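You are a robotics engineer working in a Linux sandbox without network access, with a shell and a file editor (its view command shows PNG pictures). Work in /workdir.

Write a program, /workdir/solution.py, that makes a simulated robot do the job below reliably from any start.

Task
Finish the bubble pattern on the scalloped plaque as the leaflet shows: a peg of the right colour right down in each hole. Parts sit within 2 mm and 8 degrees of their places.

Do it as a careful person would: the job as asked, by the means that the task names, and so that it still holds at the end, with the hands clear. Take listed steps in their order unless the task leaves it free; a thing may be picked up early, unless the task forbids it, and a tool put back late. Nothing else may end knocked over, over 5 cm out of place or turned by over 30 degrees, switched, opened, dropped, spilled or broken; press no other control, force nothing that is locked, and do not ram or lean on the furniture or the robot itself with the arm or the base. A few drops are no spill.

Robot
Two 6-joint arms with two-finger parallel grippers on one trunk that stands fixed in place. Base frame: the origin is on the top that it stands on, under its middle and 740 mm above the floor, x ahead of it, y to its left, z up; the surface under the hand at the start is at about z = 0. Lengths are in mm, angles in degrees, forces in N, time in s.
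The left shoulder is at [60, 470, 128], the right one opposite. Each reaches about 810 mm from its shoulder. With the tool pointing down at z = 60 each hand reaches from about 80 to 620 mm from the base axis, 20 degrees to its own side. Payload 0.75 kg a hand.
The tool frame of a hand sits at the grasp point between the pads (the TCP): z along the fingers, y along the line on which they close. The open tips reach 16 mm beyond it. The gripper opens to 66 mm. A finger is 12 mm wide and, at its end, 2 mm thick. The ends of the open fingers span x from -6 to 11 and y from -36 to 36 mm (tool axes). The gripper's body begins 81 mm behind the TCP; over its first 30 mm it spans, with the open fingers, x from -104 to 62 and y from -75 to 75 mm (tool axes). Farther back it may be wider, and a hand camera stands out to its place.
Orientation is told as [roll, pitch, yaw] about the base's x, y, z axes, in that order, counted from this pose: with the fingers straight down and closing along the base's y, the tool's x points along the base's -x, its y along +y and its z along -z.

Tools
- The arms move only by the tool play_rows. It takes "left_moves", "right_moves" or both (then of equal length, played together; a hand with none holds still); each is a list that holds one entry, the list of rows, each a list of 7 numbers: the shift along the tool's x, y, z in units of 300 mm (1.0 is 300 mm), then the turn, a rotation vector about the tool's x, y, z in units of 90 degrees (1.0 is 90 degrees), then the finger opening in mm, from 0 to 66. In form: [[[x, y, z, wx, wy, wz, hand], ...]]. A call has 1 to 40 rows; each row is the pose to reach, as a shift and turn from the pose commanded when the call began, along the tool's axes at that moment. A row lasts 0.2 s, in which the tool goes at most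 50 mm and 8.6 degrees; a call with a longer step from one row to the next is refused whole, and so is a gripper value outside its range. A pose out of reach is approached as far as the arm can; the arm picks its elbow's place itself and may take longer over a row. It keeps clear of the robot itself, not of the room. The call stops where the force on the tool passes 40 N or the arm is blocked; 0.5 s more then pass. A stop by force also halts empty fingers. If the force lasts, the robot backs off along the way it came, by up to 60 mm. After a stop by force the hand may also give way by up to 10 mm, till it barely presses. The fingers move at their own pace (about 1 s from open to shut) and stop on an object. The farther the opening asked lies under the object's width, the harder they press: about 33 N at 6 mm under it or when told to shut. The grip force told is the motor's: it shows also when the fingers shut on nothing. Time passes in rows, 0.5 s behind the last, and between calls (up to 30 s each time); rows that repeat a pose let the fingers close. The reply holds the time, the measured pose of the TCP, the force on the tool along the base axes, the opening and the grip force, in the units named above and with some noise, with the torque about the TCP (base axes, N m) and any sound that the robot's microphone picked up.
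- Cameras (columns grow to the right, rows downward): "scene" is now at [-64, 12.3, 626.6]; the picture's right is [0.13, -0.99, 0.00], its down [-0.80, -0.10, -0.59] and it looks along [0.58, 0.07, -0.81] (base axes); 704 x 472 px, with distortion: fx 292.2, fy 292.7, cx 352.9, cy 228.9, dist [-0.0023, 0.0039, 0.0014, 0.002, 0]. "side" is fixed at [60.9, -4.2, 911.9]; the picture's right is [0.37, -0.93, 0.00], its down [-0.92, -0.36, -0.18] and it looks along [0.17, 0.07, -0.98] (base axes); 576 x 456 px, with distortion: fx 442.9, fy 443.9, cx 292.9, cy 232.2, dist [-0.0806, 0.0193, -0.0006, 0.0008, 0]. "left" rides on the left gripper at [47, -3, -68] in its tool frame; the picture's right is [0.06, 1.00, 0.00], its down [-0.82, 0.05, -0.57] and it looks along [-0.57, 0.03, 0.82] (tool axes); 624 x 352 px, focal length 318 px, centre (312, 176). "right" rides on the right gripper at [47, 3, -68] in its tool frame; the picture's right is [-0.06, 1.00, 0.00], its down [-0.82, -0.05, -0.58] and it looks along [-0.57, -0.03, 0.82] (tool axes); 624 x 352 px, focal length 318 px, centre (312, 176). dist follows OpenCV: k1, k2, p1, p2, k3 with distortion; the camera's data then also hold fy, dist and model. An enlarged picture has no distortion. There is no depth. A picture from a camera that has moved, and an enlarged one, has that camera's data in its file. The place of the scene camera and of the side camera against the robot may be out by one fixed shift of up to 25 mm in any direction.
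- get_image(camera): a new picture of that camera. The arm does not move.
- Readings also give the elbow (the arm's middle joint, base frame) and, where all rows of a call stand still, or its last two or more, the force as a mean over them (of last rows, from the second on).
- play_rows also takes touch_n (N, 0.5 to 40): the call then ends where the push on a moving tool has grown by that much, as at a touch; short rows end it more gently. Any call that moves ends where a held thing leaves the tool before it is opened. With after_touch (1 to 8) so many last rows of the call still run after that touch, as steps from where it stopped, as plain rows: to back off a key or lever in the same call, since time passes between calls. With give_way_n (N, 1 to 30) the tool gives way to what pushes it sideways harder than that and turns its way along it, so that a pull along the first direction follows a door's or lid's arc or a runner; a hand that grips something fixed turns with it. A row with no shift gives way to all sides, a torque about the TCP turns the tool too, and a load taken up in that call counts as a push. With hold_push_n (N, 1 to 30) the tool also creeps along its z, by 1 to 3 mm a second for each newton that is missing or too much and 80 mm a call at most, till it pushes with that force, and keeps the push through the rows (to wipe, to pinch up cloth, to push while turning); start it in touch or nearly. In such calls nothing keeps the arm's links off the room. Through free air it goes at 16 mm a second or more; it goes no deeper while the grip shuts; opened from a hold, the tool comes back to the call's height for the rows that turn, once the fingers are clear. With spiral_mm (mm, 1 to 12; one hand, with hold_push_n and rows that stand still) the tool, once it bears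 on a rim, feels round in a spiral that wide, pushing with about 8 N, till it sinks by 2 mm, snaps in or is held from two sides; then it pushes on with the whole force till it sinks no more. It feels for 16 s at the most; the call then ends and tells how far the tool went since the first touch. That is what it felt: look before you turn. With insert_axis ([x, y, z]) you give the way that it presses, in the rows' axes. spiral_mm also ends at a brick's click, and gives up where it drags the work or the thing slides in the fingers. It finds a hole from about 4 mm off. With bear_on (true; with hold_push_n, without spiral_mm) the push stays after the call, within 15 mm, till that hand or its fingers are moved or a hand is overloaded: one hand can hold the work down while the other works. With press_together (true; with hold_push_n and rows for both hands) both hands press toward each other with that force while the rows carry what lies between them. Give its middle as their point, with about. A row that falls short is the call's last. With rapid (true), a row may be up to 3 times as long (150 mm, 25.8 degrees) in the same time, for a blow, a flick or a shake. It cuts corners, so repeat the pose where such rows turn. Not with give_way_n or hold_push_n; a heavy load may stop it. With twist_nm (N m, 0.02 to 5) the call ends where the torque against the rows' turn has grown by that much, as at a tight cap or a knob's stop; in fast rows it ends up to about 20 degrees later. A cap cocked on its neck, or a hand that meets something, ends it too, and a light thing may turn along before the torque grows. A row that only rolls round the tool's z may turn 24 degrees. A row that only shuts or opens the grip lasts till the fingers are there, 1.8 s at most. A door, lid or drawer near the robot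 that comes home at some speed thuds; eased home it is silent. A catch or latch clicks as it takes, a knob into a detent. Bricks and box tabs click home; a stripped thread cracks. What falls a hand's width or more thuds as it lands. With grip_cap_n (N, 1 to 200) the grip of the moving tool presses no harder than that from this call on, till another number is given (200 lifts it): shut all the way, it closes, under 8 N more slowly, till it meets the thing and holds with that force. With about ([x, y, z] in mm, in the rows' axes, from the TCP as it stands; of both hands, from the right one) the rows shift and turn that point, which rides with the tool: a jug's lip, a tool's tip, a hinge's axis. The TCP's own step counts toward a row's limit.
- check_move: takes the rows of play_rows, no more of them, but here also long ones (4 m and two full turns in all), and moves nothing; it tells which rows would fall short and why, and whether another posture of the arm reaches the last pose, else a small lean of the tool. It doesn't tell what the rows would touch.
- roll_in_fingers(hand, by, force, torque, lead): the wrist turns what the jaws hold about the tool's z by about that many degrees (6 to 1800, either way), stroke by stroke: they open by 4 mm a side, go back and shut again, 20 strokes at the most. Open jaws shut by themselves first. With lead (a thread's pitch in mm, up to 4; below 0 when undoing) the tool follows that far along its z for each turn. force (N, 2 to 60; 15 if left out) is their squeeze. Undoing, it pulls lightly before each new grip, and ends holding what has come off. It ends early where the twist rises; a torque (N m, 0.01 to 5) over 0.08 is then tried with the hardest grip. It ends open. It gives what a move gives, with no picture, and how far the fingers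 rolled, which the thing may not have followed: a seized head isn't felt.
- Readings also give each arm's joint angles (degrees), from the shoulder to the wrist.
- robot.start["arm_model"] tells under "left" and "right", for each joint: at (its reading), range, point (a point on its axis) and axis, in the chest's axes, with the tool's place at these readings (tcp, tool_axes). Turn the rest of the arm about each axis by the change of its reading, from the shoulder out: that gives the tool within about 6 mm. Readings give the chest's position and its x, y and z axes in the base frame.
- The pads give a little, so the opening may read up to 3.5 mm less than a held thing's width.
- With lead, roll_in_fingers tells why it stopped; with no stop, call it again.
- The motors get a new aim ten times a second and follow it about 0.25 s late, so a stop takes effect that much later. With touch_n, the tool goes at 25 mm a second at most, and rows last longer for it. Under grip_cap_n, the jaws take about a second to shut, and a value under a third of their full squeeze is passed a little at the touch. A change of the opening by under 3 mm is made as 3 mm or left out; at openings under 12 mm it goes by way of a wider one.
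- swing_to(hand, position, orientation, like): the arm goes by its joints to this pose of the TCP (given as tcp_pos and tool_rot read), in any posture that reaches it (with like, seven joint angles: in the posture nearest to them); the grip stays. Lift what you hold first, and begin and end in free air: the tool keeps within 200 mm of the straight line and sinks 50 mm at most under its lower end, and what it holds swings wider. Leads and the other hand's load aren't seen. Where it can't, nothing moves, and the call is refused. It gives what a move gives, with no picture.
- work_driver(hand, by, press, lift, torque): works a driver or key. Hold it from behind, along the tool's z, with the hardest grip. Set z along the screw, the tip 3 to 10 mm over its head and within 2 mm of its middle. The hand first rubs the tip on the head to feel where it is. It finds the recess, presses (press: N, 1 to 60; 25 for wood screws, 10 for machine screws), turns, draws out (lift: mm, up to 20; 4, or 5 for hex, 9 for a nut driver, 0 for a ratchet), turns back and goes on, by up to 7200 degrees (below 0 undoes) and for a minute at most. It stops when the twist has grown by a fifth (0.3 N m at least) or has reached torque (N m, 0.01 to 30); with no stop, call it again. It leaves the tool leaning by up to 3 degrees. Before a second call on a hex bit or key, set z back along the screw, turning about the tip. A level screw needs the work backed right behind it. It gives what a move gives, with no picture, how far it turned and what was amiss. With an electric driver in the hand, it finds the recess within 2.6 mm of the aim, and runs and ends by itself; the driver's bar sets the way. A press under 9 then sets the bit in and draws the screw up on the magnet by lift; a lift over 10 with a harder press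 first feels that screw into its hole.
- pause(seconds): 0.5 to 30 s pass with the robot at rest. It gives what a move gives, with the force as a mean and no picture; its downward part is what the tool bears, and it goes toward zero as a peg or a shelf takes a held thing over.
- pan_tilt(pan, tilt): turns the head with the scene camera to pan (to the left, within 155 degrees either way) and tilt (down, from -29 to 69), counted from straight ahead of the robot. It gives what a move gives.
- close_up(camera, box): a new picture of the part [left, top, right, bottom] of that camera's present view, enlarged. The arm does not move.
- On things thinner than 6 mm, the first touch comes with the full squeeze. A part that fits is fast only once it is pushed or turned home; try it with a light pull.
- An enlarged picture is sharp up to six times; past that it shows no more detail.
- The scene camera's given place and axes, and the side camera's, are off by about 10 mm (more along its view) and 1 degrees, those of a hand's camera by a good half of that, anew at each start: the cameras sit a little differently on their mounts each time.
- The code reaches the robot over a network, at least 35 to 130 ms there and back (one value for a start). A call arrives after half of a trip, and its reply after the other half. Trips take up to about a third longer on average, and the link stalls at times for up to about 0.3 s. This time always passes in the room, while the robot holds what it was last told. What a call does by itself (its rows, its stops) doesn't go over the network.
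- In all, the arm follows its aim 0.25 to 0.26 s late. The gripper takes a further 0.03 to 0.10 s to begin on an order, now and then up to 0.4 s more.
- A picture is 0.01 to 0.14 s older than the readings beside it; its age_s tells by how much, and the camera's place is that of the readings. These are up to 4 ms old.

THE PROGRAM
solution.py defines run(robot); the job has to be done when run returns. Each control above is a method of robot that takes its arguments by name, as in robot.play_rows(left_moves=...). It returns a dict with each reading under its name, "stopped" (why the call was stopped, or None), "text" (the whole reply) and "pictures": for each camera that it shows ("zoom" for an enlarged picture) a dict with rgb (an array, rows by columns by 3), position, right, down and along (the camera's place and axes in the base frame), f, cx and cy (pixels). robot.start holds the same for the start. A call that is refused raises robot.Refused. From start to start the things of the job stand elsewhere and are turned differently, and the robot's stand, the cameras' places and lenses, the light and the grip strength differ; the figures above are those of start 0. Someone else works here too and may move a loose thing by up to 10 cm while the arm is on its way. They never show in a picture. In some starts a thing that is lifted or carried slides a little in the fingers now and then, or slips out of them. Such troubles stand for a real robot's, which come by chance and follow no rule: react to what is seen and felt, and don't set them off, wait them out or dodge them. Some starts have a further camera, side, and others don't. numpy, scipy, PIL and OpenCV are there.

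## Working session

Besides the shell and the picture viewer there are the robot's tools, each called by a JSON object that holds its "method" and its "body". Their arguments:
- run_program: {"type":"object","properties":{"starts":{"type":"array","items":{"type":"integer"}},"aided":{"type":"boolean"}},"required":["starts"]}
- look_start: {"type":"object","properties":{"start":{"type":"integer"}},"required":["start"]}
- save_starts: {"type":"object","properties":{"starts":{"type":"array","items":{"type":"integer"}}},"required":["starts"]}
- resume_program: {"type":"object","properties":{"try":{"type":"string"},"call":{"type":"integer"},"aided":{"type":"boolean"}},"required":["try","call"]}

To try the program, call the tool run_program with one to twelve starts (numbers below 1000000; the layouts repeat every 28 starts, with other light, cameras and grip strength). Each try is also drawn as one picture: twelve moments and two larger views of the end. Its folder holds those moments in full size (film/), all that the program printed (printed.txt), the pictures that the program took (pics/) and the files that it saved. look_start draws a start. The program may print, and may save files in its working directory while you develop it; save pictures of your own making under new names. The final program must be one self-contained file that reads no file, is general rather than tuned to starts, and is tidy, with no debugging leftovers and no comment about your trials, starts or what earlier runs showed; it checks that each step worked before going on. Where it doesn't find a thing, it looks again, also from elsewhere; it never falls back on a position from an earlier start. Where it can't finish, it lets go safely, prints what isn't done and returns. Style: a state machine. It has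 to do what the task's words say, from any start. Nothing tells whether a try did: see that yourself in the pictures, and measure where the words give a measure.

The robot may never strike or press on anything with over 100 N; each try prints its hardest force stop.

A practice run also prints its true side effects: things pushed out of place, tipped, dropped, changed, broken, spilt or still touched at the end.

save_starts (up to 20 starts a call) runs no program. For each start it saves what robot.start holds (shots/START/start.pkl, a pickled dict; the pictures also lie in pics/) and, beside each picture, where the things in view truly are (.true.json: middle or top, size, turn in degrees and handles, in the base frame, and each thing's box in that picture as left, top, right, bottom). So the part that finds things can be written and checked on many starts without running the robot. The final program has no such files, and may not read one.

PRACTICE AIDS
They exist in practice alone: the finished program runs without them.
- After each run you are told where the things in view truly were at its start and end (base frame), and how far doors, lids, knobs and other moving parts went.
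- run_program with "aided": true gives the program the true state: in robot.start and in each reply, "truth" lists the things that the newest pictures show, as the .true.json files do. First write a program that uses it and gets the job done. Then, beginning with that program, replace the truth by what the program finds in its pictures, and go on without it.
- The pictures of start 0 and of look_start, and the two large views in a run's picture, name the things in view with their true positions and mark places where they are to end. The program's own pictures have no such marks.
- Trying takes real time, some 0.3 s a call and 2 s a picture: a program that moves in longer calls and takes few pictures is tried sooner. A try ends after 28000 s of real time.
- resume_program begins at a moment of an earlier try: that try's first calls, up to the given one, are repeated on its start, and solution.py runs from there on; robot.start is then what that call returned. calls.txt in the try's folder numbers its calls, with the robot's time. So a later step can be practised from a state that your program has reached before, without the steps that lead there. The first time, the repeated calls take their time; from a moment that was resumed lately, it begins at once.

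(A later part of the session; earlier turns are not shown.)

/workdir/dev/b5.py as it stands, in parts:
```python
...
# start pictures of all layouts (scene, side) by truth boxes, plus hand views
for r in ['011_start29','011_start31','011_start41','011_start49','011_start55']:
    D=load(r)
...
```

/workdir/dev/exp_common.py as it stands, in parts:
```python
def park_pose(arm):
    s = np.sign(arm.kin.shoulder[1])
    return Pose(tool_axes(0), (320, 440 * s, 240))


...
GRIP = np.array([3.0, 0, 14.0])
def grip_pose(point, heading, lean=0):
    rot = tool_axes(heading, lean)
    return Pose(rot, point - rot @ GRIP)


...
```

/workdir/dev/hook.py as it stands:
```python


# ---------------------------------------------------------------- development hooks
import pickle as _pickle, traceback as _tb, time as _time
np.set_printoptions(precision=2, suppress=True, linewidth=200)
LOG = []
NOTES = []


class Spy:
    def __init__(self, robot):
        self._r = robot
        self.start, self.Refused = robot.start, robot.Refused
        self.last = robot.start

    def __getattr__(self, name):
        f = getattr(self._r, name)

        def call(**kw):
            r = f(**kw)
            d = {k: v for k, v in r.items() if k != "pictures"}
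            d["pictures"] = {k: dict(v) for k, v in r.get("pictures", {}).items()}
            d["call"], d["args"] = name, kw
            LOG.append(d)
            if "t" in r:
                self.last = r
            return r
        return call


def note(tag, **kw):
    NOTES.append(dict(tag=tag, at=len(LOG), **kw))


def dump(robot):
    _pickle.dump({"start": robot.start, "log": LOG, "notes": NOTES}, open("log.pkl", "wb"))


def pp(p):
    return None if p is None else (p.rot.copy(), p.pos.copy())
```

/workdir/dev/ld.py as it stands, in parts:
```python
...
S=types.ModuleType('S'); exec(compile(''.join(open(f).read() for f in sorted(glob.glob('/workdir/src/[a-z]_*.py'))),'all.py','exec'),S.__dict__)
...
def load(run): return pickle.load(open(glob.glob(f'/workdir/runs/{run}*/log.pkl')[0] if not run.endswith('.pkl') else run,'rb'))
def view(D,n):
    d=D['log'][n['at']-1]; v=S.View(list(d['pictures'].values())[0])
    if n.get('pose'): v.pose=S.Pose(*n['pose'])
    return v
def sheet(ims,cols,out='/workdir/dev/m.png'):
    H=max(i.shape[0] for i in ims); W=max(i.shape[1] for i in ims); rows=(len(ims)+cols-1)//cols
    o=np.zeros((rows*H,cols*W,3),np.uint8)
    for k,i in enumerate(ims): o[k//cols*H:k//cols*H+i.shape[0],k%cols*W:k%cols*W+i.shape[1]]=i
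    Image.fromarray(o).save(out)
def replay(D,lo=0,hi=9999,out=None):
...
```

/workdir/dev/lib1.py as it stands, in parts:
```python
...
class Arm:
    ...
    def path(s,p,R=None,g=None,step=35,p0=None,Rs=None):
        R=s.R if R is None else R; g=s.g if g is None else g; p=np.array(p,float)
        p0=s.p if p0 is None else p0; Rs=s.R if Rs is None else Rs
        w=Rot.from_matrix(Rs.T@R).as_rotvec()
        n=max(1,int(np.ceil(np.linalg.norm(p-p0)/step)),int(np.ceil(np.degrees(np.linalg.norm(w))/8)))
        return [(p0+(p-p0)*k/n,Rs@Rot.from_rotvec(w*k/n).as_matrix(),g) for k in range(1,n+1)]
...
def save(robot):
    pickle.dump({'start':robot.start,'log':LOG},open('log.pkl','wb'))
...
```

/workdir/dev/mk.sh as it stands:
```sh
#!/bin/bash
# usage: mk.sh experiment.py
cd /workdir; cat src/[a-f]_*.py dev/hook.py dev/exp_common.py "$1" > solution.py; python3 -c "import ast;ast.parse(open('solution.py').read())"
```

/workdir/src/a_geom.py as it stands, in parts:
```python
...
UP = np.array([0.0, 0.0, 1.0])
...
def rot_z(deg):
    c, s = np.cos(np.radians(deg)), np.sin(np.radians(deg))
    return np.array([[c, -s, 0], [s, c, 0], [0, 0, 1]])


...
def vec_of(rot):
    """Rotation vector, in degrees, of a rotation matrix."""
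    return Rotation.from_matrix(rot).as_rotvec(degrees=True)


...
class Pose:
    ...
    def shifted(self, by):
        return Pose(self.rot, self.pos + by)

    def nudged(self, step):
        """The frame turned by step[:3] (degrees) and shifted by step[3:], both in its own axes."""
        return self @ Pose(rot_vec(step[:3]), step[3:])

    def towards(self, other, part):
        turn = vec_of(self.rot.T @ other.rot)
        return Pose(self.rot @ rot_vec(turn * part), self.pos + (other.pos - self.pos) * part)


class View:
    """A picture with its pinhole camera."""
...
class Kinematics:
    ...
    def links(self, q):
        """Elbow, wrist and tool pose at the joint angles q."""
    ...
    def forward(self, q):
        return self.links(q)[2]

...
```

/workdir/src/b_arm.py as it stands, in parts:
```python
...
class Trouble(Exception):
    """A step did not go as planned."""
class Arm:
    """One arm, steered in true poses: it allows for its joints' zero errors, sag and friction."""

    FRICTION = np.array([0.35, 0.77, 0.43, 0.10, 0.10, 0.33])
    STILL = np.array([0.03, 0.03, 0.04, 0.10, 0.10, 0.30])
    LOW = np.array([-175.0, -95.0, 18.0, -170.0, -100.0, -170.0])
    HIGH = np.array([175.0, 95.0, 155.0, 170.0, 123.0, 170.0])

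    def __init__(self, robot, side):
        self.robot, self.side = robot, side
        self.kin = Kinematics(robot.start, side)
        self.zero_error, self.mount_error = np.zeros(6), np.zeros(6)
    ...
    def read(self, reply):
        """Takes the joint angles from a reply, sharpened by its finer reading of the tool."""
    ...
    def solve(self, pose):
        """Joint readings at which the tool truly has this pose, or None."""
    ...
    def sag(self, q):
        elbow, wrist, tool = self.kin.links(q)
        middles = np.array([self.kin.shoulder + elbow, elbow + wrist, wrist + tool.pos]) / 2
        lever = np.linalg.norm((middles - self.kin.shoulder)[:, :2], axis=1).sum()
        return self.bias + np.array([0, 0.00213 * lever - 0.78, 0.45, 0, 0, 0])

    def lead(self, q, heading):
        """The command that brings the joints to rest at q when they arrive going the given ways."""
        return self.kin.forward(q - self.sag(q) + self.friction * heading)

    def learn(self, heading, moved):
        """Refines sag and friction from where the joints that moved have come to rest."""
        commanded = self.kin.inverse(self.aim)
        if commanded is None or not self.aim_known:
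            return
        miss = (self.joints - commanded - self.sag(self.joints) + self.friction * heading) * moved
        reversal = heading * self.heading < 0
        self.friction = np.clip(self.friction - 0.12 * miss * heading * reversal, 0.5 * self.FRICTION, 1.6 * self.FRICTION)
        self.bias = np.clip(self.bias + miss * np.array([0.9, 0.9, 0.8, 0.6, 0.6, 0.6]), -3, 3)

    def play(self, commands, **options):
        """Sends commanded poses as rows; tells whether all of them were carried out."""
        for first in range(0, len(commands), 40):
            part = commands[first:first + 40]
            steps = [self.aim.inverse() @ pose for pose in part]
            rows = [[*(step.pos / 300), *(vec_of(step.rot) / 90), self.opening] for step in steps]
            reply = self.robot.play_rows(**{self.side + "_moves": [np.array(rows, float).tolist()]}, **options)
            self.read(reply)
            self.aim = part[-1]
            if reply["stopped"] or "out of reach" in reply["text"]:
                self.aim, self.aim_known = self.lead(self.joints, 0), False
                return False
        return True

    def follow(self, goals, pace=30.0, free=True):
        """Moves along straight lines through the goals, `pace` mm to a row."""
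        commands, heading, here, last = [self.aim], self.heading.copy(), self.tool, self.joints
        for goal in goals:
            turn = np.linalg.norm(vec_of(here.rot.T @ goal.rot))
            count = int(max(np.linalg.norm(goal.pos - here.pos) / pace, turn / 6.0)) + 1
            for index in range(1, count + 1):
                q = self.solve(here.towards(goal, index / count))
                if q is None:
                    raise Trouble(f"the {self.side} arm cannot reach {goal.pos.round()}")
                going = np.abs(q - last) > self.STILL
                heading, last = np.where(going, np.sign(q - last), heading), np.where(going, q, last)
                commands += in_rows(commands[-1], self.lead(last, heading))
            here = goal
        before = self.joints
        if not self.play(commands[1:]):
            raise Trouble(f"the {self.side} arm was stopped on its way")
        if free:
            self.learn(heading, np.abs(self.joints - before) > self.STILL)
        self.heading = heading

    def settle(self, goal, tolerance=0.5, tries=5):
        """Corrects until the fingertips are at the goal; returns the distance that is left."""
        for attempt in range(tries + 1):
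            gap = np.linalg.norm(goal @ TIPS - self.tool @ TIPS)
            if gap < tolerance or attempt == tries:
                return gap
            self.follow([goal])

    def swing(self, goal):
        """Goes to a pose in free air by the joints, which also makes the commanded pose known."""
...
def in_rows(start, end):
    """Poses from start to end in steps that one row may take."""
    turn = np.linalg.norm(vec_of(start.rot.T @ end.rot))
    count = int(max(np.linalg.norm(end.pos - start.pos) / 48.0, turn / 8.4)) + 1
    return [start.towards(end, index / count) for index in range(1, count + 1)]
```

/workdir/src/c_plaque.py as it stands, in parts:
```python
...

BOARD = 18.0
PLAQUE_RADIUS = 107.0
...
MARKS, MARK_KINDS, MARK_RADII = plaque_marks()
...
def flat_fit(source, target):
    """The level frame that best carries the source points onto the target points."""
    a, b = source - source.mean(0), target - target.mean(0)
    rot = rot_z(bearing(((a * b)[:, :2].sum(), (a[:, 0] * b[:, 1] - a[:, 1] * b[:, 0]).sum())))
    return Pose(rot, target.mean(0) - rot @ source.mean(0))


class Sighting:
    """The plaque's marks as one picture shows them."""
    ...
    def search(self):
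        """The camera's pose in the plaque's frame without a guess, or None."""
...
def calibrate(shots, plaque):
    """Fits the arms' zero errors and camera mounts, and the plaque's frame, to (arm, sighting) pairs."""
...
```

View /workdir/dev/m.png

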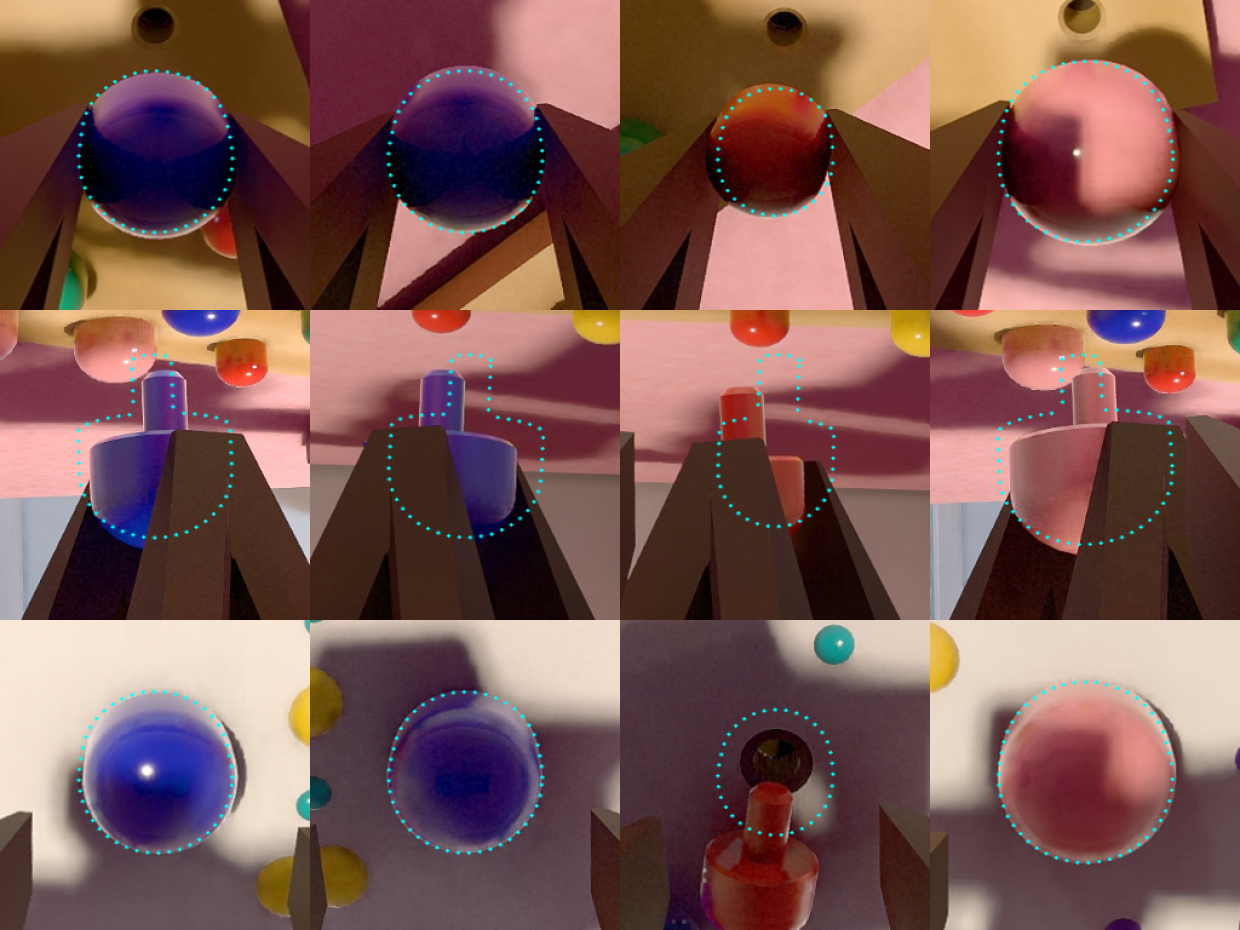

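```bash
cd /workdir; cat > dev/b7.py <<'EOF'
import sys,time; sys.path.insert(0,'/workdir/dev')
from ld import *
for run in ['006_start4','006_start16']:
    D=load(run)
    class Rb: start=D['start']
    arms={s:S.Arm(Rb,s) for s in('left','right')}; shots=[]
    for d in D['log']:
        h=d['hand']
        if 't' in d: arms[h].read(d)
        if h in d['pics']:
            v=S.View(d['pics'][h]); v.joints=arms[h].joints
            if v.joints[2]<25: continue
            s=S.Sighting(v); c=s.search()
            if c is not None: shots.append((arms[h],s))
    pl=S.flat_fit(S.MARKS[shots[0][1].marks],shots[0][1].points[shots[0][1].spots])
    for z in (12,15,18):
        pl.pos[2]=z; p,r=S.calibrate(shots,pl); print(run,z,p.pos,round(r,4),*[np.r_[a.zero_error[1:3],a.zero_error[4],a.mount_error[3:]] for a in arms.values()])
EOF
python3 dev/b7.py
cat > dev/b8.py <<'EOF'
import sys,time; sys.path.insert(0,'/workdir/dev')
from ld import *
out=[]; D=load(sys.argv[1]); replay(D,out=out)
class Rb: start=D['start']
A={s:S.Arm(Rb,s) for s in('left','right')}
im=np.full((900,1260,3),255,np.uint8)
for j in range(6):
    ox=(j%3)*420+210; oy=(j//3)*450+225
    for k in (-1,-.5,0,.5,1): im[int(oy-k*130),ox-200:ox+200]=200 if k else 0
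    for k in (0.1,1,10):
        for s in(-1,1): im[oy-200:oy+200,int(ox+s*np.log1p(k/0.05)*27)]=220
    for o in out:
        if o['n']==0: continue
        m=(o['q']-o['q0'])[j]; lag=(o['q']-o['qc']-A[o['side']].sag(o['q']))[j]
        if abs(m)>15: continue
        cv2.circle(im,(int(ox+np.sign(m)*np.log1p(abs(m)/0.05)*27),int(oy-lag*130)),2,(255,0,0) if o['side']=='left' else (0,0,255),-1)
Image.fromarray(im).save('dev/m.png')
EOF
python3 dev/b8.py 013_start5
```

```text
006_start4 12 [217.33  14.72  12.  ] 0.4341 [ 0.42  0.18 -0.29 -1.61  3.89  0.02] [ 0.12  0.83 -0.75 -4.34  3.23  3.7 ]
006_start4 15 [217.35  14.74  15.  ] 0.4041 [ 0.16  0.09 -0.07 -1.37  3.97 -0.28] [-0.1   0.73 -0.53 -4.45  3.4   3.34]
006_start4 18 [217.37  14.77  18.  ] 0.416 [-0.1  -0.    0.15 -1.15  4.05 -0.58] [-0.32  0.62 -0.31 -4.57  3.57  2.98]
006_start16 12 [259.33 -36.71  12.  ] 0.3834 [0.52 0.05 0.83 2.99 2.72 2.95] [ 0.38  0.13 -1.38  0.03 -2.1   2.05]
006_start16 15 [259.8  -36.51  15.  ] 0.3939 [ 0.28 -0.02  1.03  3.14  2.97  2.63] [ 0.12 -0.01 -1.15 -0.06 -2.06  1.99]
006_start16 18 [260.24 -36.32  18.  ] 0.4434 [ 0.04 -0.09  1.23  3.27  3.21  2.31] [-0.14 -0.16 -0.92 -0.15 -2.02  1.93]
```

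View /workdir/dev/m.png

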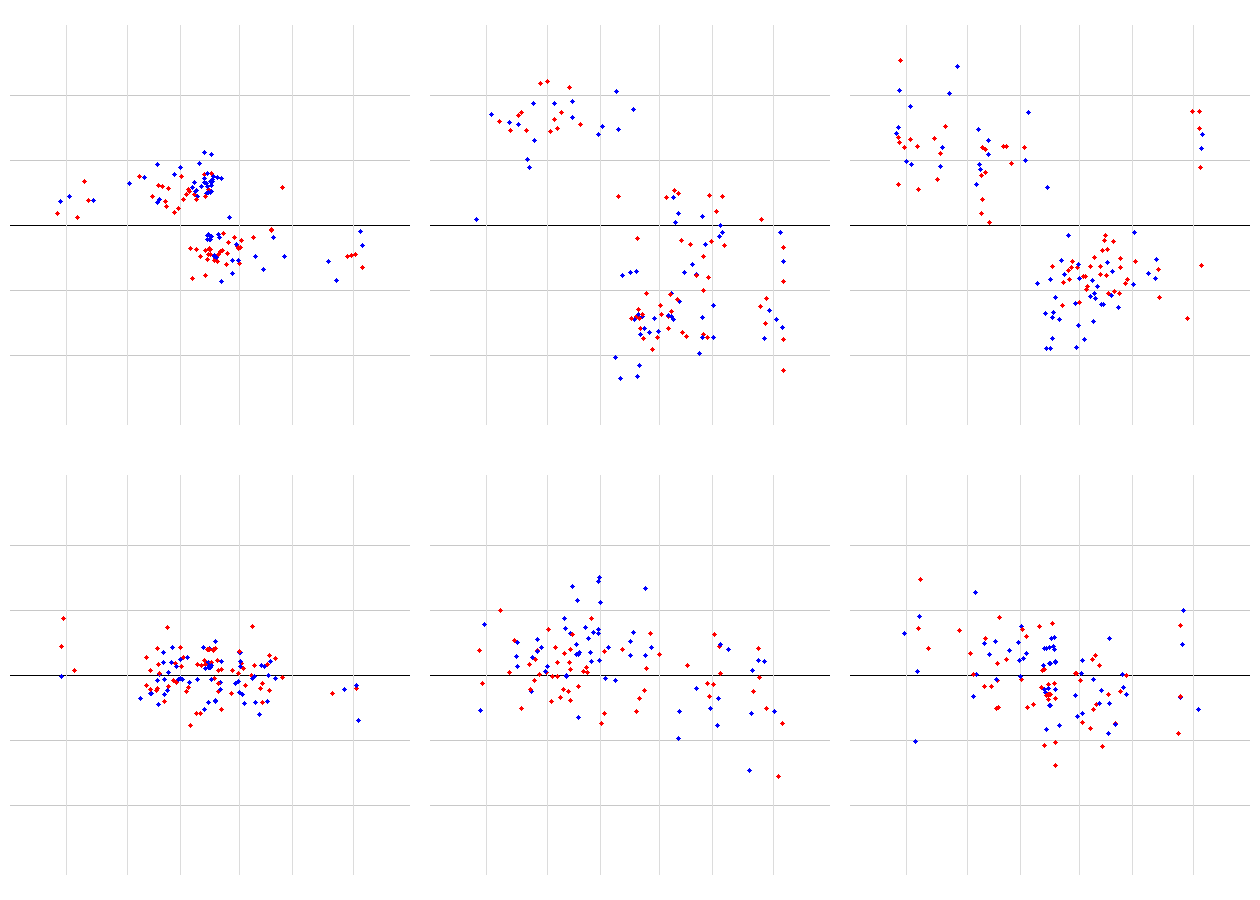

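```bash
cd /workdir; sed -i 's/^BOARD = 18.0/BOARD = 15.0/' src/c_plaque.py; python3 - <<'EOF'
s=open('src/b_arm.py').read()
a=s.index("    def follow("); b=s.index("    def settle(")
s=s[:a]+'''    def follow(self, goals, pace=30.0, free=True):
        """Moves along straight lines through the goals, `pace` mm to a row, and eases into the last."""
        commands, heading, last = [self.aim], self.heading.copy(), self.joints
        for pose in waypoints([self.tool, *goals], pace):
            q = self.solve(pose)
            if q is None:
                raise Trouble(f"the {self.side} arm cannot reach {pose.pos.round()}")
            going = np.abs(q - last) > self.STILL
            heading, last = np.where(going, np.sign(q - last), heading), np.where(going, q, last)
            commands += in_rows(commands[-1], self.lead(last, heading))
        before = self.joints
        if not self.play(commands[1:]):
            raise Trouble(f"the {self.side} arm was stopped on its way")
        if free:
            self.learn(heading, np.abs(self.joints - before) > self.STILL)
        self.heading = heading

'''+s[b:]
s+='''

def stride(start, end):
    """Length of a move in mm, counting 5 mm for each degree of turn."""
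    return max(np.linalg.norm(end.pos - start.pos), 5 * np.linalg.norm(vec_of(start.rot.T @ end.rot)))


def waypoints(corners, pace):
    """Poses along the lines between the corners, at most `pace` apart and ever closer toward the end."""
    lengths = [stride(a, b) for a, b in zip(corners, corners[1:])]
    poses = []
    for index, (start, end, length) in enumerate(zip(corners, corners[1:], lengths)):
        done, beyond = 0.0, sum(lengths[index + 1:])
        while True:
            done += min(pace, 0.45 * (length - done + beyond) + 0.8)
            if done >= length:
                break
            poses.append(start.towards(end, done / length))
        poses.append(end)
    return poses
'''
a=s.index("        reversal = heading"); b=s.index("    def play(")
s=s[:a]+'''        self.bias = np.clip(self.bias + miss * self.GAIN, -3, 3)

'''+s[b:]
s=s.replace("FRICTION = np.array([0.35, 0.77, 0.43, 0.10, 0.10, 0.33])","FRICTION = np.array([0.30, 0.77, 0.43, 0.08, 0.10, 0.28])\n    GAIN = np.array([0.5, 0.5, 0.4, 0.3, 0.3, 0.3])")
open('src/b_arm.py','w').write(s)
EOF
cat > dev/e5.py <<'EOF'

def experiment(robot):
    arms = [Arm(robot, s) for s in ("left", "right")]
    for a in arms: a.swing(park_pose(a))
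    a = arms[0]; rng = np.random.default_rng(0); res = {}
    for k in range(12):
        r = rng.uniform(330, 560); h = rng.uniform(-75, -55)
        p = a.kin.shoulder * [1, 1, 0] + rot_z(h)[:, 0] * r + UP * 70; side = rot_z(h)[:, 1]
        for name, lean, t in [("vert", 0, 0), ("pitch", 0.25, 0), ("pitch+t", 0.25, 0.2), ("neg+t", -0.25, 0.2)]:
            at = lambda dz: grip_pose(p + UP * dz + side * t * dz, h, lean * dz)
            a.follow([at(30).shifted(side * rng.uniform(-40, 40) + rot_z(h)[:, 0] * rng.uniform(-60, 0)), at(25)])
            m = []
            for dz in (10, 4, 0, -3):
                a.follow([at(dz)]); m.append((a.tool @ GRIP - at(dz) @ GRIP) @ rot_z(h))
            res.setdefault(name, []).append(m)
    for k, m in res.items():
        m = np.array(m); print(k, "rms", np.sqrt((m ** 2).mean(0)).round(2).tolist(), "mean", m.mean(0).round(2).tolist())
EOF
dev/mk.sh dev/e5.py
```

```text
(no output)
```

{"method": "run_program", "body": {"starts": [5], "aided": true}}

```text
start 5: the program ran to its end; ended at 363 s after 242 calls; force stops 0; side effects: none; picture: runs/014_start5/film.png
truly, at the start (base frame, mm): scalloped plaque middle [218.0, 19.0, 9.0], turned -82.0 degrees; blue bubble peg middle [166.0, 296.0, 20.0], turned -121.0 degrees; blue bubble peg middle [205.0, -295.0, 12.0], turned -174.0 degrees; blue bubble peg middle [218.0, 211.0, 20.0], turned -121.0 degrees; red bubble peg middle [204.0, 273.0, 19.0], turned -121.0 degrees; red bubble peg middle [276.0, -181.0, 19.0], turned -90.0 degrees; red bubble peg middle [256.0, 188.0, 19.0], turned -121.0 degrees; red bubble peg middle [231.0, -227.0, 19.0], turned -90.0 degrees; green bubble peg middle [181.0, 234.0, 20.0], turned -121.0 degrees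; green bubble peg middle [188.0, -181.0, 20.0], turned -90.0 degrees; green bubble peg middle [320.0, -181.0, 20.0], turned -90.0 degrees; pink bubble peg middle [280.0, 228.0, 21.0], turned -121.0 degrees; pink bubble peg middle [232.0, -181.0, 21.0], turned -90.0 degrees; pink bubble peg middle [242.0, 250.0, 21.0], turned -121.0 degrees; plaque leaflet middle [471.0, 0.0, 133.0], turned -92.0 degrees; yellow bubble peg middle [275.0, -227.0, 20.0], turned -90.0 degrees
truly, at the end (base frame, mm): scalloped plaque middle [218.0, 19.0, 9.0], turned -82.0 degrees; blue bubble peg middle [166.0, 296.0, 20.0], turned -121.0 degrees; blue bubble peg middle [205.0, -295.0, 12.0], turned -174.0 degrees; blue bubble peg middle [218.0, 211.0, 20.0], turned -121.0 degrees; red bubble peg middle [204.0, 273.0, 19.0], turned -121.0 degrees; red bubble peg middle [276.0, -181.0, 19.0], turned -90.0 degrees; red bubble peg middle [256.0, 188.0, 19.0], turned -121.0 degrees; red bubble peg middle [231.0, -227.0, 19.0], turned -90.0 degrees; green bubble peg middle [181.0, 234.0, 20.0], turned -121.0 degrees; green bubble peg middle [188.0, -181.0, 20.0], turned -90.0 degrees; green bubble peg middle [320.0, -181.0, 20.0], turned -90.0 degrees; pink bubble peg middle [280.0, 228.0, 21.0], turned -121.0 degrees; pink bubble peg middle [232.0, -181.0, 21.0], turned -90.0 degrees; pink bubble peg middle [242.0, 250.0, 21.0], turned -121.0 degrees; drop holder middle [254.0, -204.0, 9.0], turned -90.0 degrees; drop holder middle [211.0, 242.0, 9.0], turned -121.0 degrees
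vert rms [[0.48, 0.67, 0.86], [0.43, 0.62, 1.08], [0.56, 0.62, 0.95], [0.49, 0.57, 0.88]] mean [[-0.22, 0.32, -0.32], [0.06, 0.31, -0.13], [0.02, 0.29, -0.11], [0.0, 0.05, -0.12]]
pitch rms [[0.61, 0.74, 0.55], [0.49, 0.81, 0.53], [0.4, 0.82, 0.56], [0.52, 0.59, 0.87]] mean [[-0.27, 0.3, 0.4], [0.08, 0.39, -0.15], [0.22, -0.21, 0.07], [0.15, 0.09, 0.61]]
pitch+t rms [[0.51, 0.8, 0.37], [0.48, 0.67, 0.5], [0.45, 0.48, 0.47], [0.44, 0.56, 0.62]] mean [[-0.03, -0.48, 0.14], [0.15, 0.16, 0.25], [0.13, 0.07, 0.3], [0.13, 0.06, 0.26]]
neg+t rms [[0.57, 0.61, 1.37], [0.53, 0.62, 0.84], [0.32, 0.81, 0.61], [0.31, 1.05, 0.33]] mean [[0.17, -0.02, 0.46], [0.2, 0.08, 0.3], [0.02, -0.05, 0.15], [0.04, 0.41, 0.1]]
```

```bash
cd /workdir; python3 - <<'EOF'
import sys; sys.path.insert(0,'dev')
from ld import *
D=load('014_start5'); out=[]; replay(D,out=out)
class Rb: start=D['start']
A=S.Arm(Rb,'left')
for o in out[42:82]:
    k=o['kin']; a=k.forward(o['q']); c=k.forward(o['qc']); R=S.rot_z(-o['q'][0])
    print(o['i'],o['n'],'dc',o['qc']-o['c0'],'mv',o['q']-o['q0'],'lag',o['q']-o['qc']-A.sag(o['q']))
EOF
```

```text
42 13 dc [ -2.49 -32.41  46.46  -0.   -11.71  -0.38] mv [ -2.4  -34.2   47.61   0.01 -12.12  -0.39] lag [-0.23 -0.14  0.72 -0.03 -0.13  0.  ]
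43 4 dc [-0.    0.83  2.43  0.01 -2.81  0.12] mv [ 0.06  0.69  1.46 -0.   -2.53  0.02] lag [-0.17 -0.29 -0.24 -0.04  0.15 -0.1 ]
44 3 dc [-0.6   0.41  0.62 -0.   -1.14  0.02] mv [-0.28  0.47  0.65  0.09 -1.14 -0.03] lag [ 0.16 -0.23 -0.22  0.05  0.15 -0.15]
45 2 dc [ 0.7   0.3   0.44  0.09 -0.85 -0.03] mv [ 0.07  0.33  0.22  0.   -0.61  0.02] lag [-0.48 -0.21 -0.44 -0.03  0.39 -0.09]
46 2 dc [ 0.08  0.22  0.38  0.   -0.66  0.02] mv [ 0.12  0.48  0.23  0.01 -0.75  0.  ] lag [-0.44  0.04 -0.58 -0.02  0.29 -0.11]
47 8 dc [ 0.01 -6.42  1.28 -0.13 -1.79 -0.01] mv [ 0.04 -6.56  2.41  0.01 -2.17 -0.32] lag [-0.41  0.03  0.55  0.11 -0.08 -0.42]
48 5 dc [ 0.01  3.48 -1.38 -0.01  1.56  0.09] mv [ 0.21  3.16 -1.17 -0.19  1.33  0.4 ] lag [-0.2  -0.36  0.76 -0.06 -0.31 -0.11]
49 4 dc [-0.7   1.61 -0.69  0.17  0.69  0.06] mv [-0.23  1.85 -0.66  0.07  0.6   0.01] lag [ 0.27 -0.16  0.79 -0.16 -0.39 -0.17]
50 3 dc [-0.01  0.97 -0.49 -0.07  0.45  0.01] mv [-0.13  0.77 -0.38  0.1   0.32  0.01] lag [ 0.15 -0.37  0.91  0.01 -0.52 -0.17]
51 3 dc [ 0.67  0.84 -0.4   0.1   0.4   0.01] mv [ 0.23  0.86 -0.62 -0.    0.92  0.18] lag [-0.29 -0.37  0.7  -0.09  0.    0.  ]
52 8 dc [-0.94 -6.69  2.66 -0.04 -2.86 -1.05] mv [-0.99 -6.66  2.64  0.31 -2.77 -1.58] lag [-0.34 -0.2   0.68  0.25  0.1  -0.53]
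53 4 dc [ 0.56  3.5  -1.31 -0.14  1.43  0.7 ] mv [ 0.59  3.36 -1.05 -0.23  1.03  0.87] lag [-0.3  -0.41  0.94  0.16 -0.3  -0.36]
54 3 dc [ 0.17  1.53 -0.67  0.03  0.66  0.26] mv [ 0.2   1.59 -0.74  0.01  0.5   0.23] lag [-0.27 -0.39  0.87  0.15 -0.46 -0.4 ]
55 3 dc [ 0.13  1.   -0.43  0.01  0.42 -0.09] mv [ 0.07  1.06 -0.57  0.04  0.69  0.09] lag [-0.33 -0.35  0.72  0.18 -0.18 -0.22]
56 3 dc [ 0.13  0.72 -0.26 -0.09  0.36  0.09] mv [ 0.12  0.91 -0.42 -0.33  0.49  0.02] lag [-0.34 -0.18  0.57 -0.06 -0.05 -0.29]
57 7 dc [-0.88  1.22 -7.28  0.09 11.26 -0.83] mv [-0.69  1.35 -7.33  0.08 11.1  -0.41] lag [-0.16 -0.11  0.52 -0.08 -0.21  0.13]
58 4 dc [ 0.35 -2.93  5.56  0.11 -6.96  0.31] mv [ 0.23 -1.9   4.49  0.24 -6.43  0.11] lag [-0.28  0.98 -0.55  0.06  0.32 -0.06]
59 4 dc [ 0.23 -0.26  1.93 -0.17 -2.92  0.45] mv [ 0.15 -0.4   2.03 -0.02 -3.14  0.29] lag [-0.36  0.86 -0.44  0.2   0.11 -0.23]
60 3 dc [ 0.16 -0.15  1.28 -0.02 -1.99 -0.05] mv [ 0.24 -0.1   1.31  0.02 -1.9   0.01] lag [-0.27  0.91 -0.42  0.24  0.19 -0.17]
61 2 dc [ 0.11 -0.1   0.92 -0.   -1.49  0.01] mv [ 0.01  0.02  0.79  0.01 -1.54  0.1 ] lag [-0.37  1.03 -0.54  0.25  0.14 -0.07]
62 11 dc [ -5.99  26.75 -45.15   0.02  19.24  -0.38] mv [ -5.28  25.63 -43.77  -0.34  18.71   0.31] lag [ 0.34 -0.82  0.83 -0.1  -0.39  0.61]
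63 4 dc [-0.02  0.76  2.53  0.21 -2.53  0.16] mv [-0.05  0.83  1.47  0.11 -2.11 -0.12] lag [ 0.31 -0.77 -0.23 -0.2   0.04  0.33]
64 3 dc [-0.01  0.32  0.66 -0.07 -0.98 -0.12] mv [ 0.01  0.48  0.49  0.   -0.85  0.  ] lag [ 0.33 -0.61 -0.4  -0.13  0.17  0.46]
65 2 dc [ 0.01  0.12  0.5   0.   -0.69  0.  ] mv [-0.03  0.11  0.41 -0.   -0.73 -0.08] lag [ 0.29 -0.62 -0.48 -0.14  0.13  0.37]
66 2 dc [ 0.62  0.16  0.39 -0.   -0.5  -0.08] mv [ 0.03  0.29  0.22  0.1  -0.28 -0.03] lag [-0.3  -0.49 -0.65 -0.04  0.35  0.43]
67 8 dc [-0.   -5.97  3.81  0.1  -4.75 -0.03] mv [ 0.04 -6.14  5.04  0.13 -5.36 -0.17] lag [-0.26 -0.55  0.58 -0.01 -0.26  0.28]
68 5 dc [-0.61  3.36 -2.91 -0.17  3.25 -0.17] mv [ 0.    3.13 -2.53 -0.33  3.03 -0.4 ] lag [ 0.36 -0.83  0.96 -0.16 -0.48  0.05]
69 4 dc [ 0.    1.55 -1.43  0.16  1.42  0.59] mv [-0.17  1.73 -1.73  0.2   1.7   0.29] lag [ 0.18 -0.69  0.66 -0.12 -0.19 -0.24]
70 3 dc [ 0.66  0.95 -0.83  0.03  0.82 -0.01] mv [ 0.16  0.83 -0.75  0.18  0.83  0.18] lag [-0.31 -0.82  0.74  0.03 -0.18 -0.05]
71 3 dc [-0.61  0.78 -0.66 -0.16  0.69  0.18] mv [ 0.02  0.73 -0.64 -0.2   0.75  0.09] lag [ 0.33 -0.88  0.76 -0.01 -0.12 -0.13]
72 6 dc [-0.61 -6.37  5.48 -0.05 -5.97 -0.8 ] mv [-0.57 -6.29  5.42 -0.16 -6.08 -0.57] lag [ 0.37 -0.69  0.7  -0.12 -0.23  0.09]
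73 5 dc [ 0.9   3.3  -2.82  0.18  3.15  0.7 ] mv [ 0.39  3.28 -2.72  0.28  2.91  0.4 ] lag [-0.15 -0.78  0.81 -0.02 -0.47 -0.21]
74 3 dc [ 0.1   1.42 -1.26 -0.17  1.38  0.06] mv [ 0.01  1.6  -1.58 -0.11  1.79  0.08] lag [-0.24 -0.63  0.48  0.03 -0.07 -0.19]
75 3 dc [ 0.1   0.85 -0.7  -0.    0.78  0.08] mv [ 0.08  0.69 -0.51  0.01  0.72  0.22] lag [-0.25 -0.8   0.67  0.04 -0.13 -0.05]
76 2 dc [ 0.09  0.8  -0.66  0.01  0.65  0.22] mv [ 0.16  0.9  -0.9  -0.22  0.88  0.27] lag [-0.19 -0.71  0.43 -0.19  0.1   0.  ]
77 9 dc [ -0.65   3.28 -10.85   0.13  12.91  -0.92] mv [ -0.75   3.15 -10.48   0.23  12.59  -1.  ] lag [-0.28 -0.9   0.8  -0.1  -0.22 -0.08]
78 5 dc [ 0.36 -4.02  7.92  0.07 -8.37  0.48] mv [ 0.38 -2.3   6.86  0.09 -8.23  0.42] lag [-0.26  0.86 -0.26 -0.07 -0.08 -0.14]
79 3 dc [ 0.12 -0.96  2.71 -0.17 -3.24  0.05] mv [ 0.19 -0.96  2.6   0.11 -3.06  0.22] lag [-0.2   0.89 -0.37  0.2   0.09  0.03]
80 3 dc [ 0.06 -0.6   1.79  0.02 -2.19  0.22] mv [ 0.01 -0.61  1.84 -0.11 -2.28  0.08] lag [-0.25  0.89 -0.32  0.08  0.   -0.11]
81 2 dc [ 0.09 -0.42  1.29 -0.09 -1.61  0.08] mv [ 0.05 -0.24  0.93 -0.09 -1.18  0.19] lag [-0.3   1.07 -0.67  0.07  0.43  0.  ]
```

```bash
cd /workdir; cat > dev/e5.py <<'EOF'

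def experiment(robot):
    arms = [Arm(robot, s) for s in ("left", "right")]
    for a in arms: a.swing(park_pose(a))
    a = arms[0]; rng = np.random.default_rng(0); res = {}
    play = a.play; tw = [0]
    def play2(commands, **kw):
        n = len(commands)
        return play([c.nudged([0, 0, tw[0] * ((n - 1 - i) % 2), 0, 0, 0]) if i >= n - 4 else c for i, c in enumerate(commands)], **kw)
    a.play = play2
    for k in range(8):
        r = rng.uniform(330, 560); h = rng.uniform(-75, -55)
        p = a.kin.shoulder * [1, 1, 0] + rot_z(h)[:, 0] * r + UP * 70; side = rot_z(h)[:, 1]
        for name, lean, t, w in [("vert2", 0, 0, 2), ("vert6", 0, 0, 6), ("pitch+t2", 0.25, 0.2, 2), ("pitch+t6", 0.25, 0.2, 6)]:
            at = lambda dz: grip_pose(p + UP * dz + side * t * dz, h, lean * dz)
            tw[0] = 0
            a.follow([at(30).shifted(side * rng.uniform(-40, 40) + rot_z(h)[:, 0] * rng.uniform(-60, 0)), at(25)])
            m = []; tw[0] = w
            for dz in (10, 4, 0, -3):
                a.follow([at(dz)]); m.append((a.tool @ GRIP - at(dz) @ GRIP) @ rot_z(h))
            res.setdefault(name, []).append(m)
    for k, m in res.items():
        m = np.array(m); print(k, "rms", np.sqrt((m ** 2).mean(0)).round(2).tolist())
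EOF
dev/mk.sh dev/e5.py
```

```text
(no output)
```

{"method": "run_program", "body": {"starts": [19], "aided": true}}

```text
start 19: the program ran to its end; ended at 239 s after 162 calls; force stops 0; side effects: none; picture: runs/015_start19/film.png
truly, at the start (base frame, mm): scalloped plaque middle [253.0, -35.0, 9.0], turned 157.0 degrees; blue bubble peg middle [160.0, 223.0, 20.0], turned -90.0 degrees; blue bubble peg middle [174.0, -319.0, 20.0], turned -77.0 degrees; blue bubble peg middle [248.0, 178.0, 20.0], turned -90.0 degrees; red bubble peg middle [204.0, 224.0, 19.0], turned -90.0 degrees; red bubble peg middle [249.0, -255.0, 19.0], turned -77.0 degrees; red bubble peg middle [292.0, 178.0, 19.0], turned -90.0 degrees; red bubble peg middle [217.0, -309.0, 19.0], turned -77.0 degrees; green bubble peg middle [204.0, 178.0, 20.0], turned -90.0 degrees; green bubble peg middle [163.0, -274.0, 20.0], turned -77.0 degrees; green bubble peg middle [292.0, -245.0, 20.0], turned -77.0 degrees; pink bubble peg middle [292.0, 224.0, 21.0], turned -90.0 degrees; pink bubble peg middle [206.0, -265.0, 21.0], turned -77.0 degrees; pink bubble peg middle [248.0, 224.0, 21.0], turned -90.0 degrees; plaque leaflet middle [560.0, 32.0, 133.0], turned -88.0 degrees; yellow bubble peg middle [260.0, -299.0, 20.0], turned -77.0 degrees
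truly, at the end (base frame, mm): scalloped plaque middle [193.0, 3.0, 9.0], turned 155.0 degrees; blue bubble peg middle [160.0, 223.0, 20.0], turned -90.0 degrees; blue bubble peg middle [174.0, -319.0, 20.0], turned -77.0 degrees; blue bubble peg middle [248.0, 178.0, 20.0], turned -90.0 degrees; red bubble peg middle [204.0, 224.0, 19.0], turned -90.0 degrees; red bubble peg middle [249.0, -255.0, 19.0], turned -77.0 degrees; red bubble peg middle [292.0, 178.0, 19.0], turned -90.0 degrees; red bubble peg middle [217.0, -309.0, 19.0], turned -77.0 degrees; green bubble peg middle [204.0, 178.0, 20.0], turned -90.0 degrees; green bubble peg middle [163.0, -274.0, 20.0], turned -77.0 degrees; green bubble peg middle [292.0, -245.0, 20.0], turned -77.0 degrees; pink bubble peg middle [292.0, 224.0, 21.0], turned -90.0 degrees; pink bubble peg middle [206.0, -265.0, 21.0], turned -77.0 degrees; pink bubble peg middle [248.0, 224.0, 21.0], turned -90.0 degrees; drop holder middle [226.0, 201.0, 9.0], turned -90.0 degrees; yellow bubble peg middle [160.0, 177.0, 20.0], turned -90.0 degrees
vert2 rms [[0.56, 0.55, 0.92], [0.63, 1.32, 1.0], [0.48, 1.15, 0.87], [0.46, 0.75, 0.64]]
vert6 rms [[0.91, 1.02, 0.96], [0.47, 0.76, 1.07], [0.38, 0.95, 1.27], [0.31, 0.89, 0.93]]
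pitch+t2 rms [[0.57, 0.42, 0.51], [0.65, 0.66, 0.75], [0.55, 0.42, 0.61], [0.51, 1.02, 0.5]]
pitch+t6 rms [[0.54, 0.46, 0.4], [0.27, 0.35, 0.66], [0.69, 0.39, 0.38], [0.64, 0.46, 0.37]]
```

```bash
cd /workdir; python3 - <<'EOF'
import sys; sys.path.insert(0,'dev')
from ld import *
D=load('015_start19'); out=[]; replay(D,out=out)
class Rb: start=D['start']
A=S.Arm(Rb,'left')
for o in out[62:82]:
    print(o['i'],o['n'],'dc',o['qc']-o['c0'],'mv',o['q']-o['q0'],'lag',o['q']-o['qc']-A.sag(o['q']))
EOF
```

```text
62 11 dc [ -5.97  24.36 -43.16   0.11  17.29  -0.67] mv [ -5.54  24.78 -43.28   0.25  17.32  -0.29] lag [ 0.15 -0.61  0.37  0.21  0.14  0.02]
63 5 dc [ 0.69  0.82  2.72 -0.28 -2.63 -0.18] mv [ 0.2   0.8   2.11 -0.44 -2.8  -0.73] lag [-0.35 -0.63 -0.24  0.04 -0.03 -0.53]
64 3 dc [ 0.01  0.4   0.61  0.16 -0.81  0.96] mv [ 0.08  0.39  0.3   0.13 -0.49  1.02] lag [-0.27 -0.65 -0.55  0.01  0.29 -0.48]
65 3 dc [-0.64  0.26  0.51  0.02 -0.67  0.07] mv [-0.12  0.2   0.55  0.09 -0.72  0.19] lag [ 0.26 -0.71 -0.51  0.09  0.23 -0.36]
66 3 dc [-0.02  0.21  0.34  0.09 -0.54  0.19] mv [-0.15  0.45  0.21 -0.   -0.33  0.42] lag [ 0.13 -0.47 -0.64 -0.01  0.45 -0.13]
67 8 dc [ 0.69 -1.37 -4.08 -0.    4.67 -1.24] mv [ 0.24 -1.42 -3.32  0.1   4.6  -1.02] lag [-0.33 -0.51  0.11  0.1   0.38  0.08]
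68 4 dc [-0.63  0.61  2.79 -0.24 -2.73  0.83] mv [-0.13  0.63  1.95 -0.19 -3.    0.13] lag [ 0.18 -0.5  -0.73  0.14  0.11 -0.62]
69 3 dc [ 0.62  0.24  0.73 -0.03 -0.82 -0.18] mv [ 0.24  0.25  0.81 -0.09 -0.67 -0.01] lag [-0.2  -0.49 -0.65  0.08  0.27 -0.45]
70 3 dc [-0.69  0.22  0.43 -0.09 -0.71 -0.01] mv [-0.29  0.26  0.43 -0.09 -0.73 -0.09] lag [ 0.21 -0.45 -0.65  0.08  0.25 -0.53]
71 2 dc [ 0.62  0.1   0.32  0.2  -0.47 -0.09] mv [ 0.11  0.11  0.45  0.3  -0.66 -0.12] lag [-0.3  -0.45 -0.52  0.18  0.06 -0.56]
72 6 dc [-1.2  -5.87  3.64  0.11 -4.55 -0.12] mv [-0.69 -6.09  4.6  -0.08 -4.51  0.24] lag [ 0.21 -0.56  0.43 -0.01  0.1  -0.2 ]
73 5 dc [ 1.01  3.42 -2.9  -0.08  3.11  0.24] mv [ 0.49  3.59 -3.21 -0.02  3.38 -0.13] lag [-0.31 -0.46  0.13  0.05  0.37 -0.57]
74 3 dc [ 0.12  1.38 -1.14 -0.02  1.19 -0.13] mv [ 0.19  1.23 -0.89 -0.11  0.89  0.2 ] lag [-0.24 -0.63  0.38 -0.04  0.07 -0.24]
75 3 dc [ 0.05  1.02 -0.88 -0.07  0.82  0.2 ] mv [ 0.01  0.89 -0.68  0.    0.74  0.1 ] lag [-0.27 -0.78  0.58  0.04 -0.01 -0.34]
76 3 dc [ 0.05  0.8  -0.72  0.    0.74  0.1 ] mv [ 0.07  1.13 -1.15 -0.01  0.96  0.09] lag [-0.26 -0.47  0.15  0.02  0.2  -0.35]
77 9 dc [-0.67 -6.52  5.59  0.03 -5.96 -0.93] mv [-0.79 -6.86  5.81  0.19 -5.98 -0.71] lag [-0.38 -0.68  0.37  0.18  0.18 -0.13]
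78 5 dc [ 0.42  3.42 -2.85 -0.01  3.11  0.55] mv [ 0.54  3.74 -3.09 -0.16  3.2   0.13] lag [-0.26 -0.44  0.12  0.02  0.28 -0.56]
79 3 dc [ 0.11  1.32 -1.14 -0.11  1.26  0.13] mv [ 0.16  1.27 -1.2  -0.02  1.42  0.29] lag [-0.21 -0.51  0.06  0.12  0.44 -0.39]
80 3 dc [ 0.04  0.94 -0.73 -0.02  0.76 -0.05] mv [ 0.06  1.13 -0.97 -0.21  0.8   0.2 ] lag [-0.19 -0.34 -0.18 -0.07  0.47 -0.15]
81 2 dc [ 0.03  0.63 -0.53  0.32  0.62  0.2 ] mv [ 0.03  0.39 -0.08  0.4   0.35 -0.02] lag [-0.19 -0.58  0.26  0.01  0.21 -0.37]
```

```bash
cd /workdir; python3 - <<'EOF'
import sys; sys.path.insert(0,'dev')
from ld import *
for run in ['014_start5','015_start19']:
    D=load(run); out=[]; replay(D,out=out)
    for j in range(6):
        X=[];Y=[]
        for o in out:
            m=(o['q']-o['q0'])[j]
            if o['n']==0 or o['n']>5 or abs(m)<(0.15 if j in(0,3,5) else .35): continue
            e,w,t=o['kin'].links(o['q']); sh=o['kin'].shoulder
            lever=np.linalg.norm((np.array([sh+e,e+w,w+t.pos])/2-sh)[:,:2],axis=1).sum()
            l=(lever-800)/400
            X.append([1,l,-np.sign(m),-np.sign(m)*l]); Y.append((o['q']-o['qc'])[j])
        X=np.array(X);Y=np.array(Y); c=np.linalg.lstsq(X,Y,rcond=None)[0]
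        print(run,j,len(Y),c,(X@c-Y).std().round(2),X[:,1].min().round(1),X[:,1].max().round(1))
ims=[]
for r in ['011_start29','011_start41','013_start5']:
    D=load(r); n=[n for n in D['notes'] if n['tag']=='calib'][0]
    for s in('left','right'):
        P=np.array([d['pictures'][s]['rgb'] for d in D['log'][:n['at']] if s in d['pictures']])
        ims.append(P.max(0)[40:250])
sheet(ims,2)
EOF
```

```text
014_start5 0 80 [-0.    0.04  0.24 -0.01] 0.07 -0.6 0.7
014_start5 1 156 [1.07 0.51 0.73 0.28] 0.13 -0.6 0.7
014_start5 2 172 [0.63 0.   0.54 0.  ] 0.21 -0.6 0.7
014_start5 3 60 [-0.01 -0.07 -0.04  0.01] 0.1 -0.6 0.7
014_start5 4 181 [-0.05 -0.02  0.16  0.  ] 0.22 -0.6 0.7
014_start5 5 102 [-0.02  0.07  0.13  0.01] 0.18 -0.6 0.7
015_start19 0 65 [-0.02  0.05  0.22  0.  ] 0.06 -0.6 0.5
015_start19 1 96 [ 0.24  0.19 -0.24 -0.19] 0.11 -0.6 0.5
015_start19 2 100 [ 0.38 -0.1   0.39  0.04] 0.19 -0.6 0.5
015_start19 3 52 [ 0.02 -0.03 -0.02  0.02] 0.07 -0.6 0.5
015_start19 4 114 [0.16 0.03 0.01 0.06] 0.17 -0.6 0.5
015_start19 5 88 [-0.43 -0.01 -0.1   0.1 ] 0.17 -0.6 0.5
```

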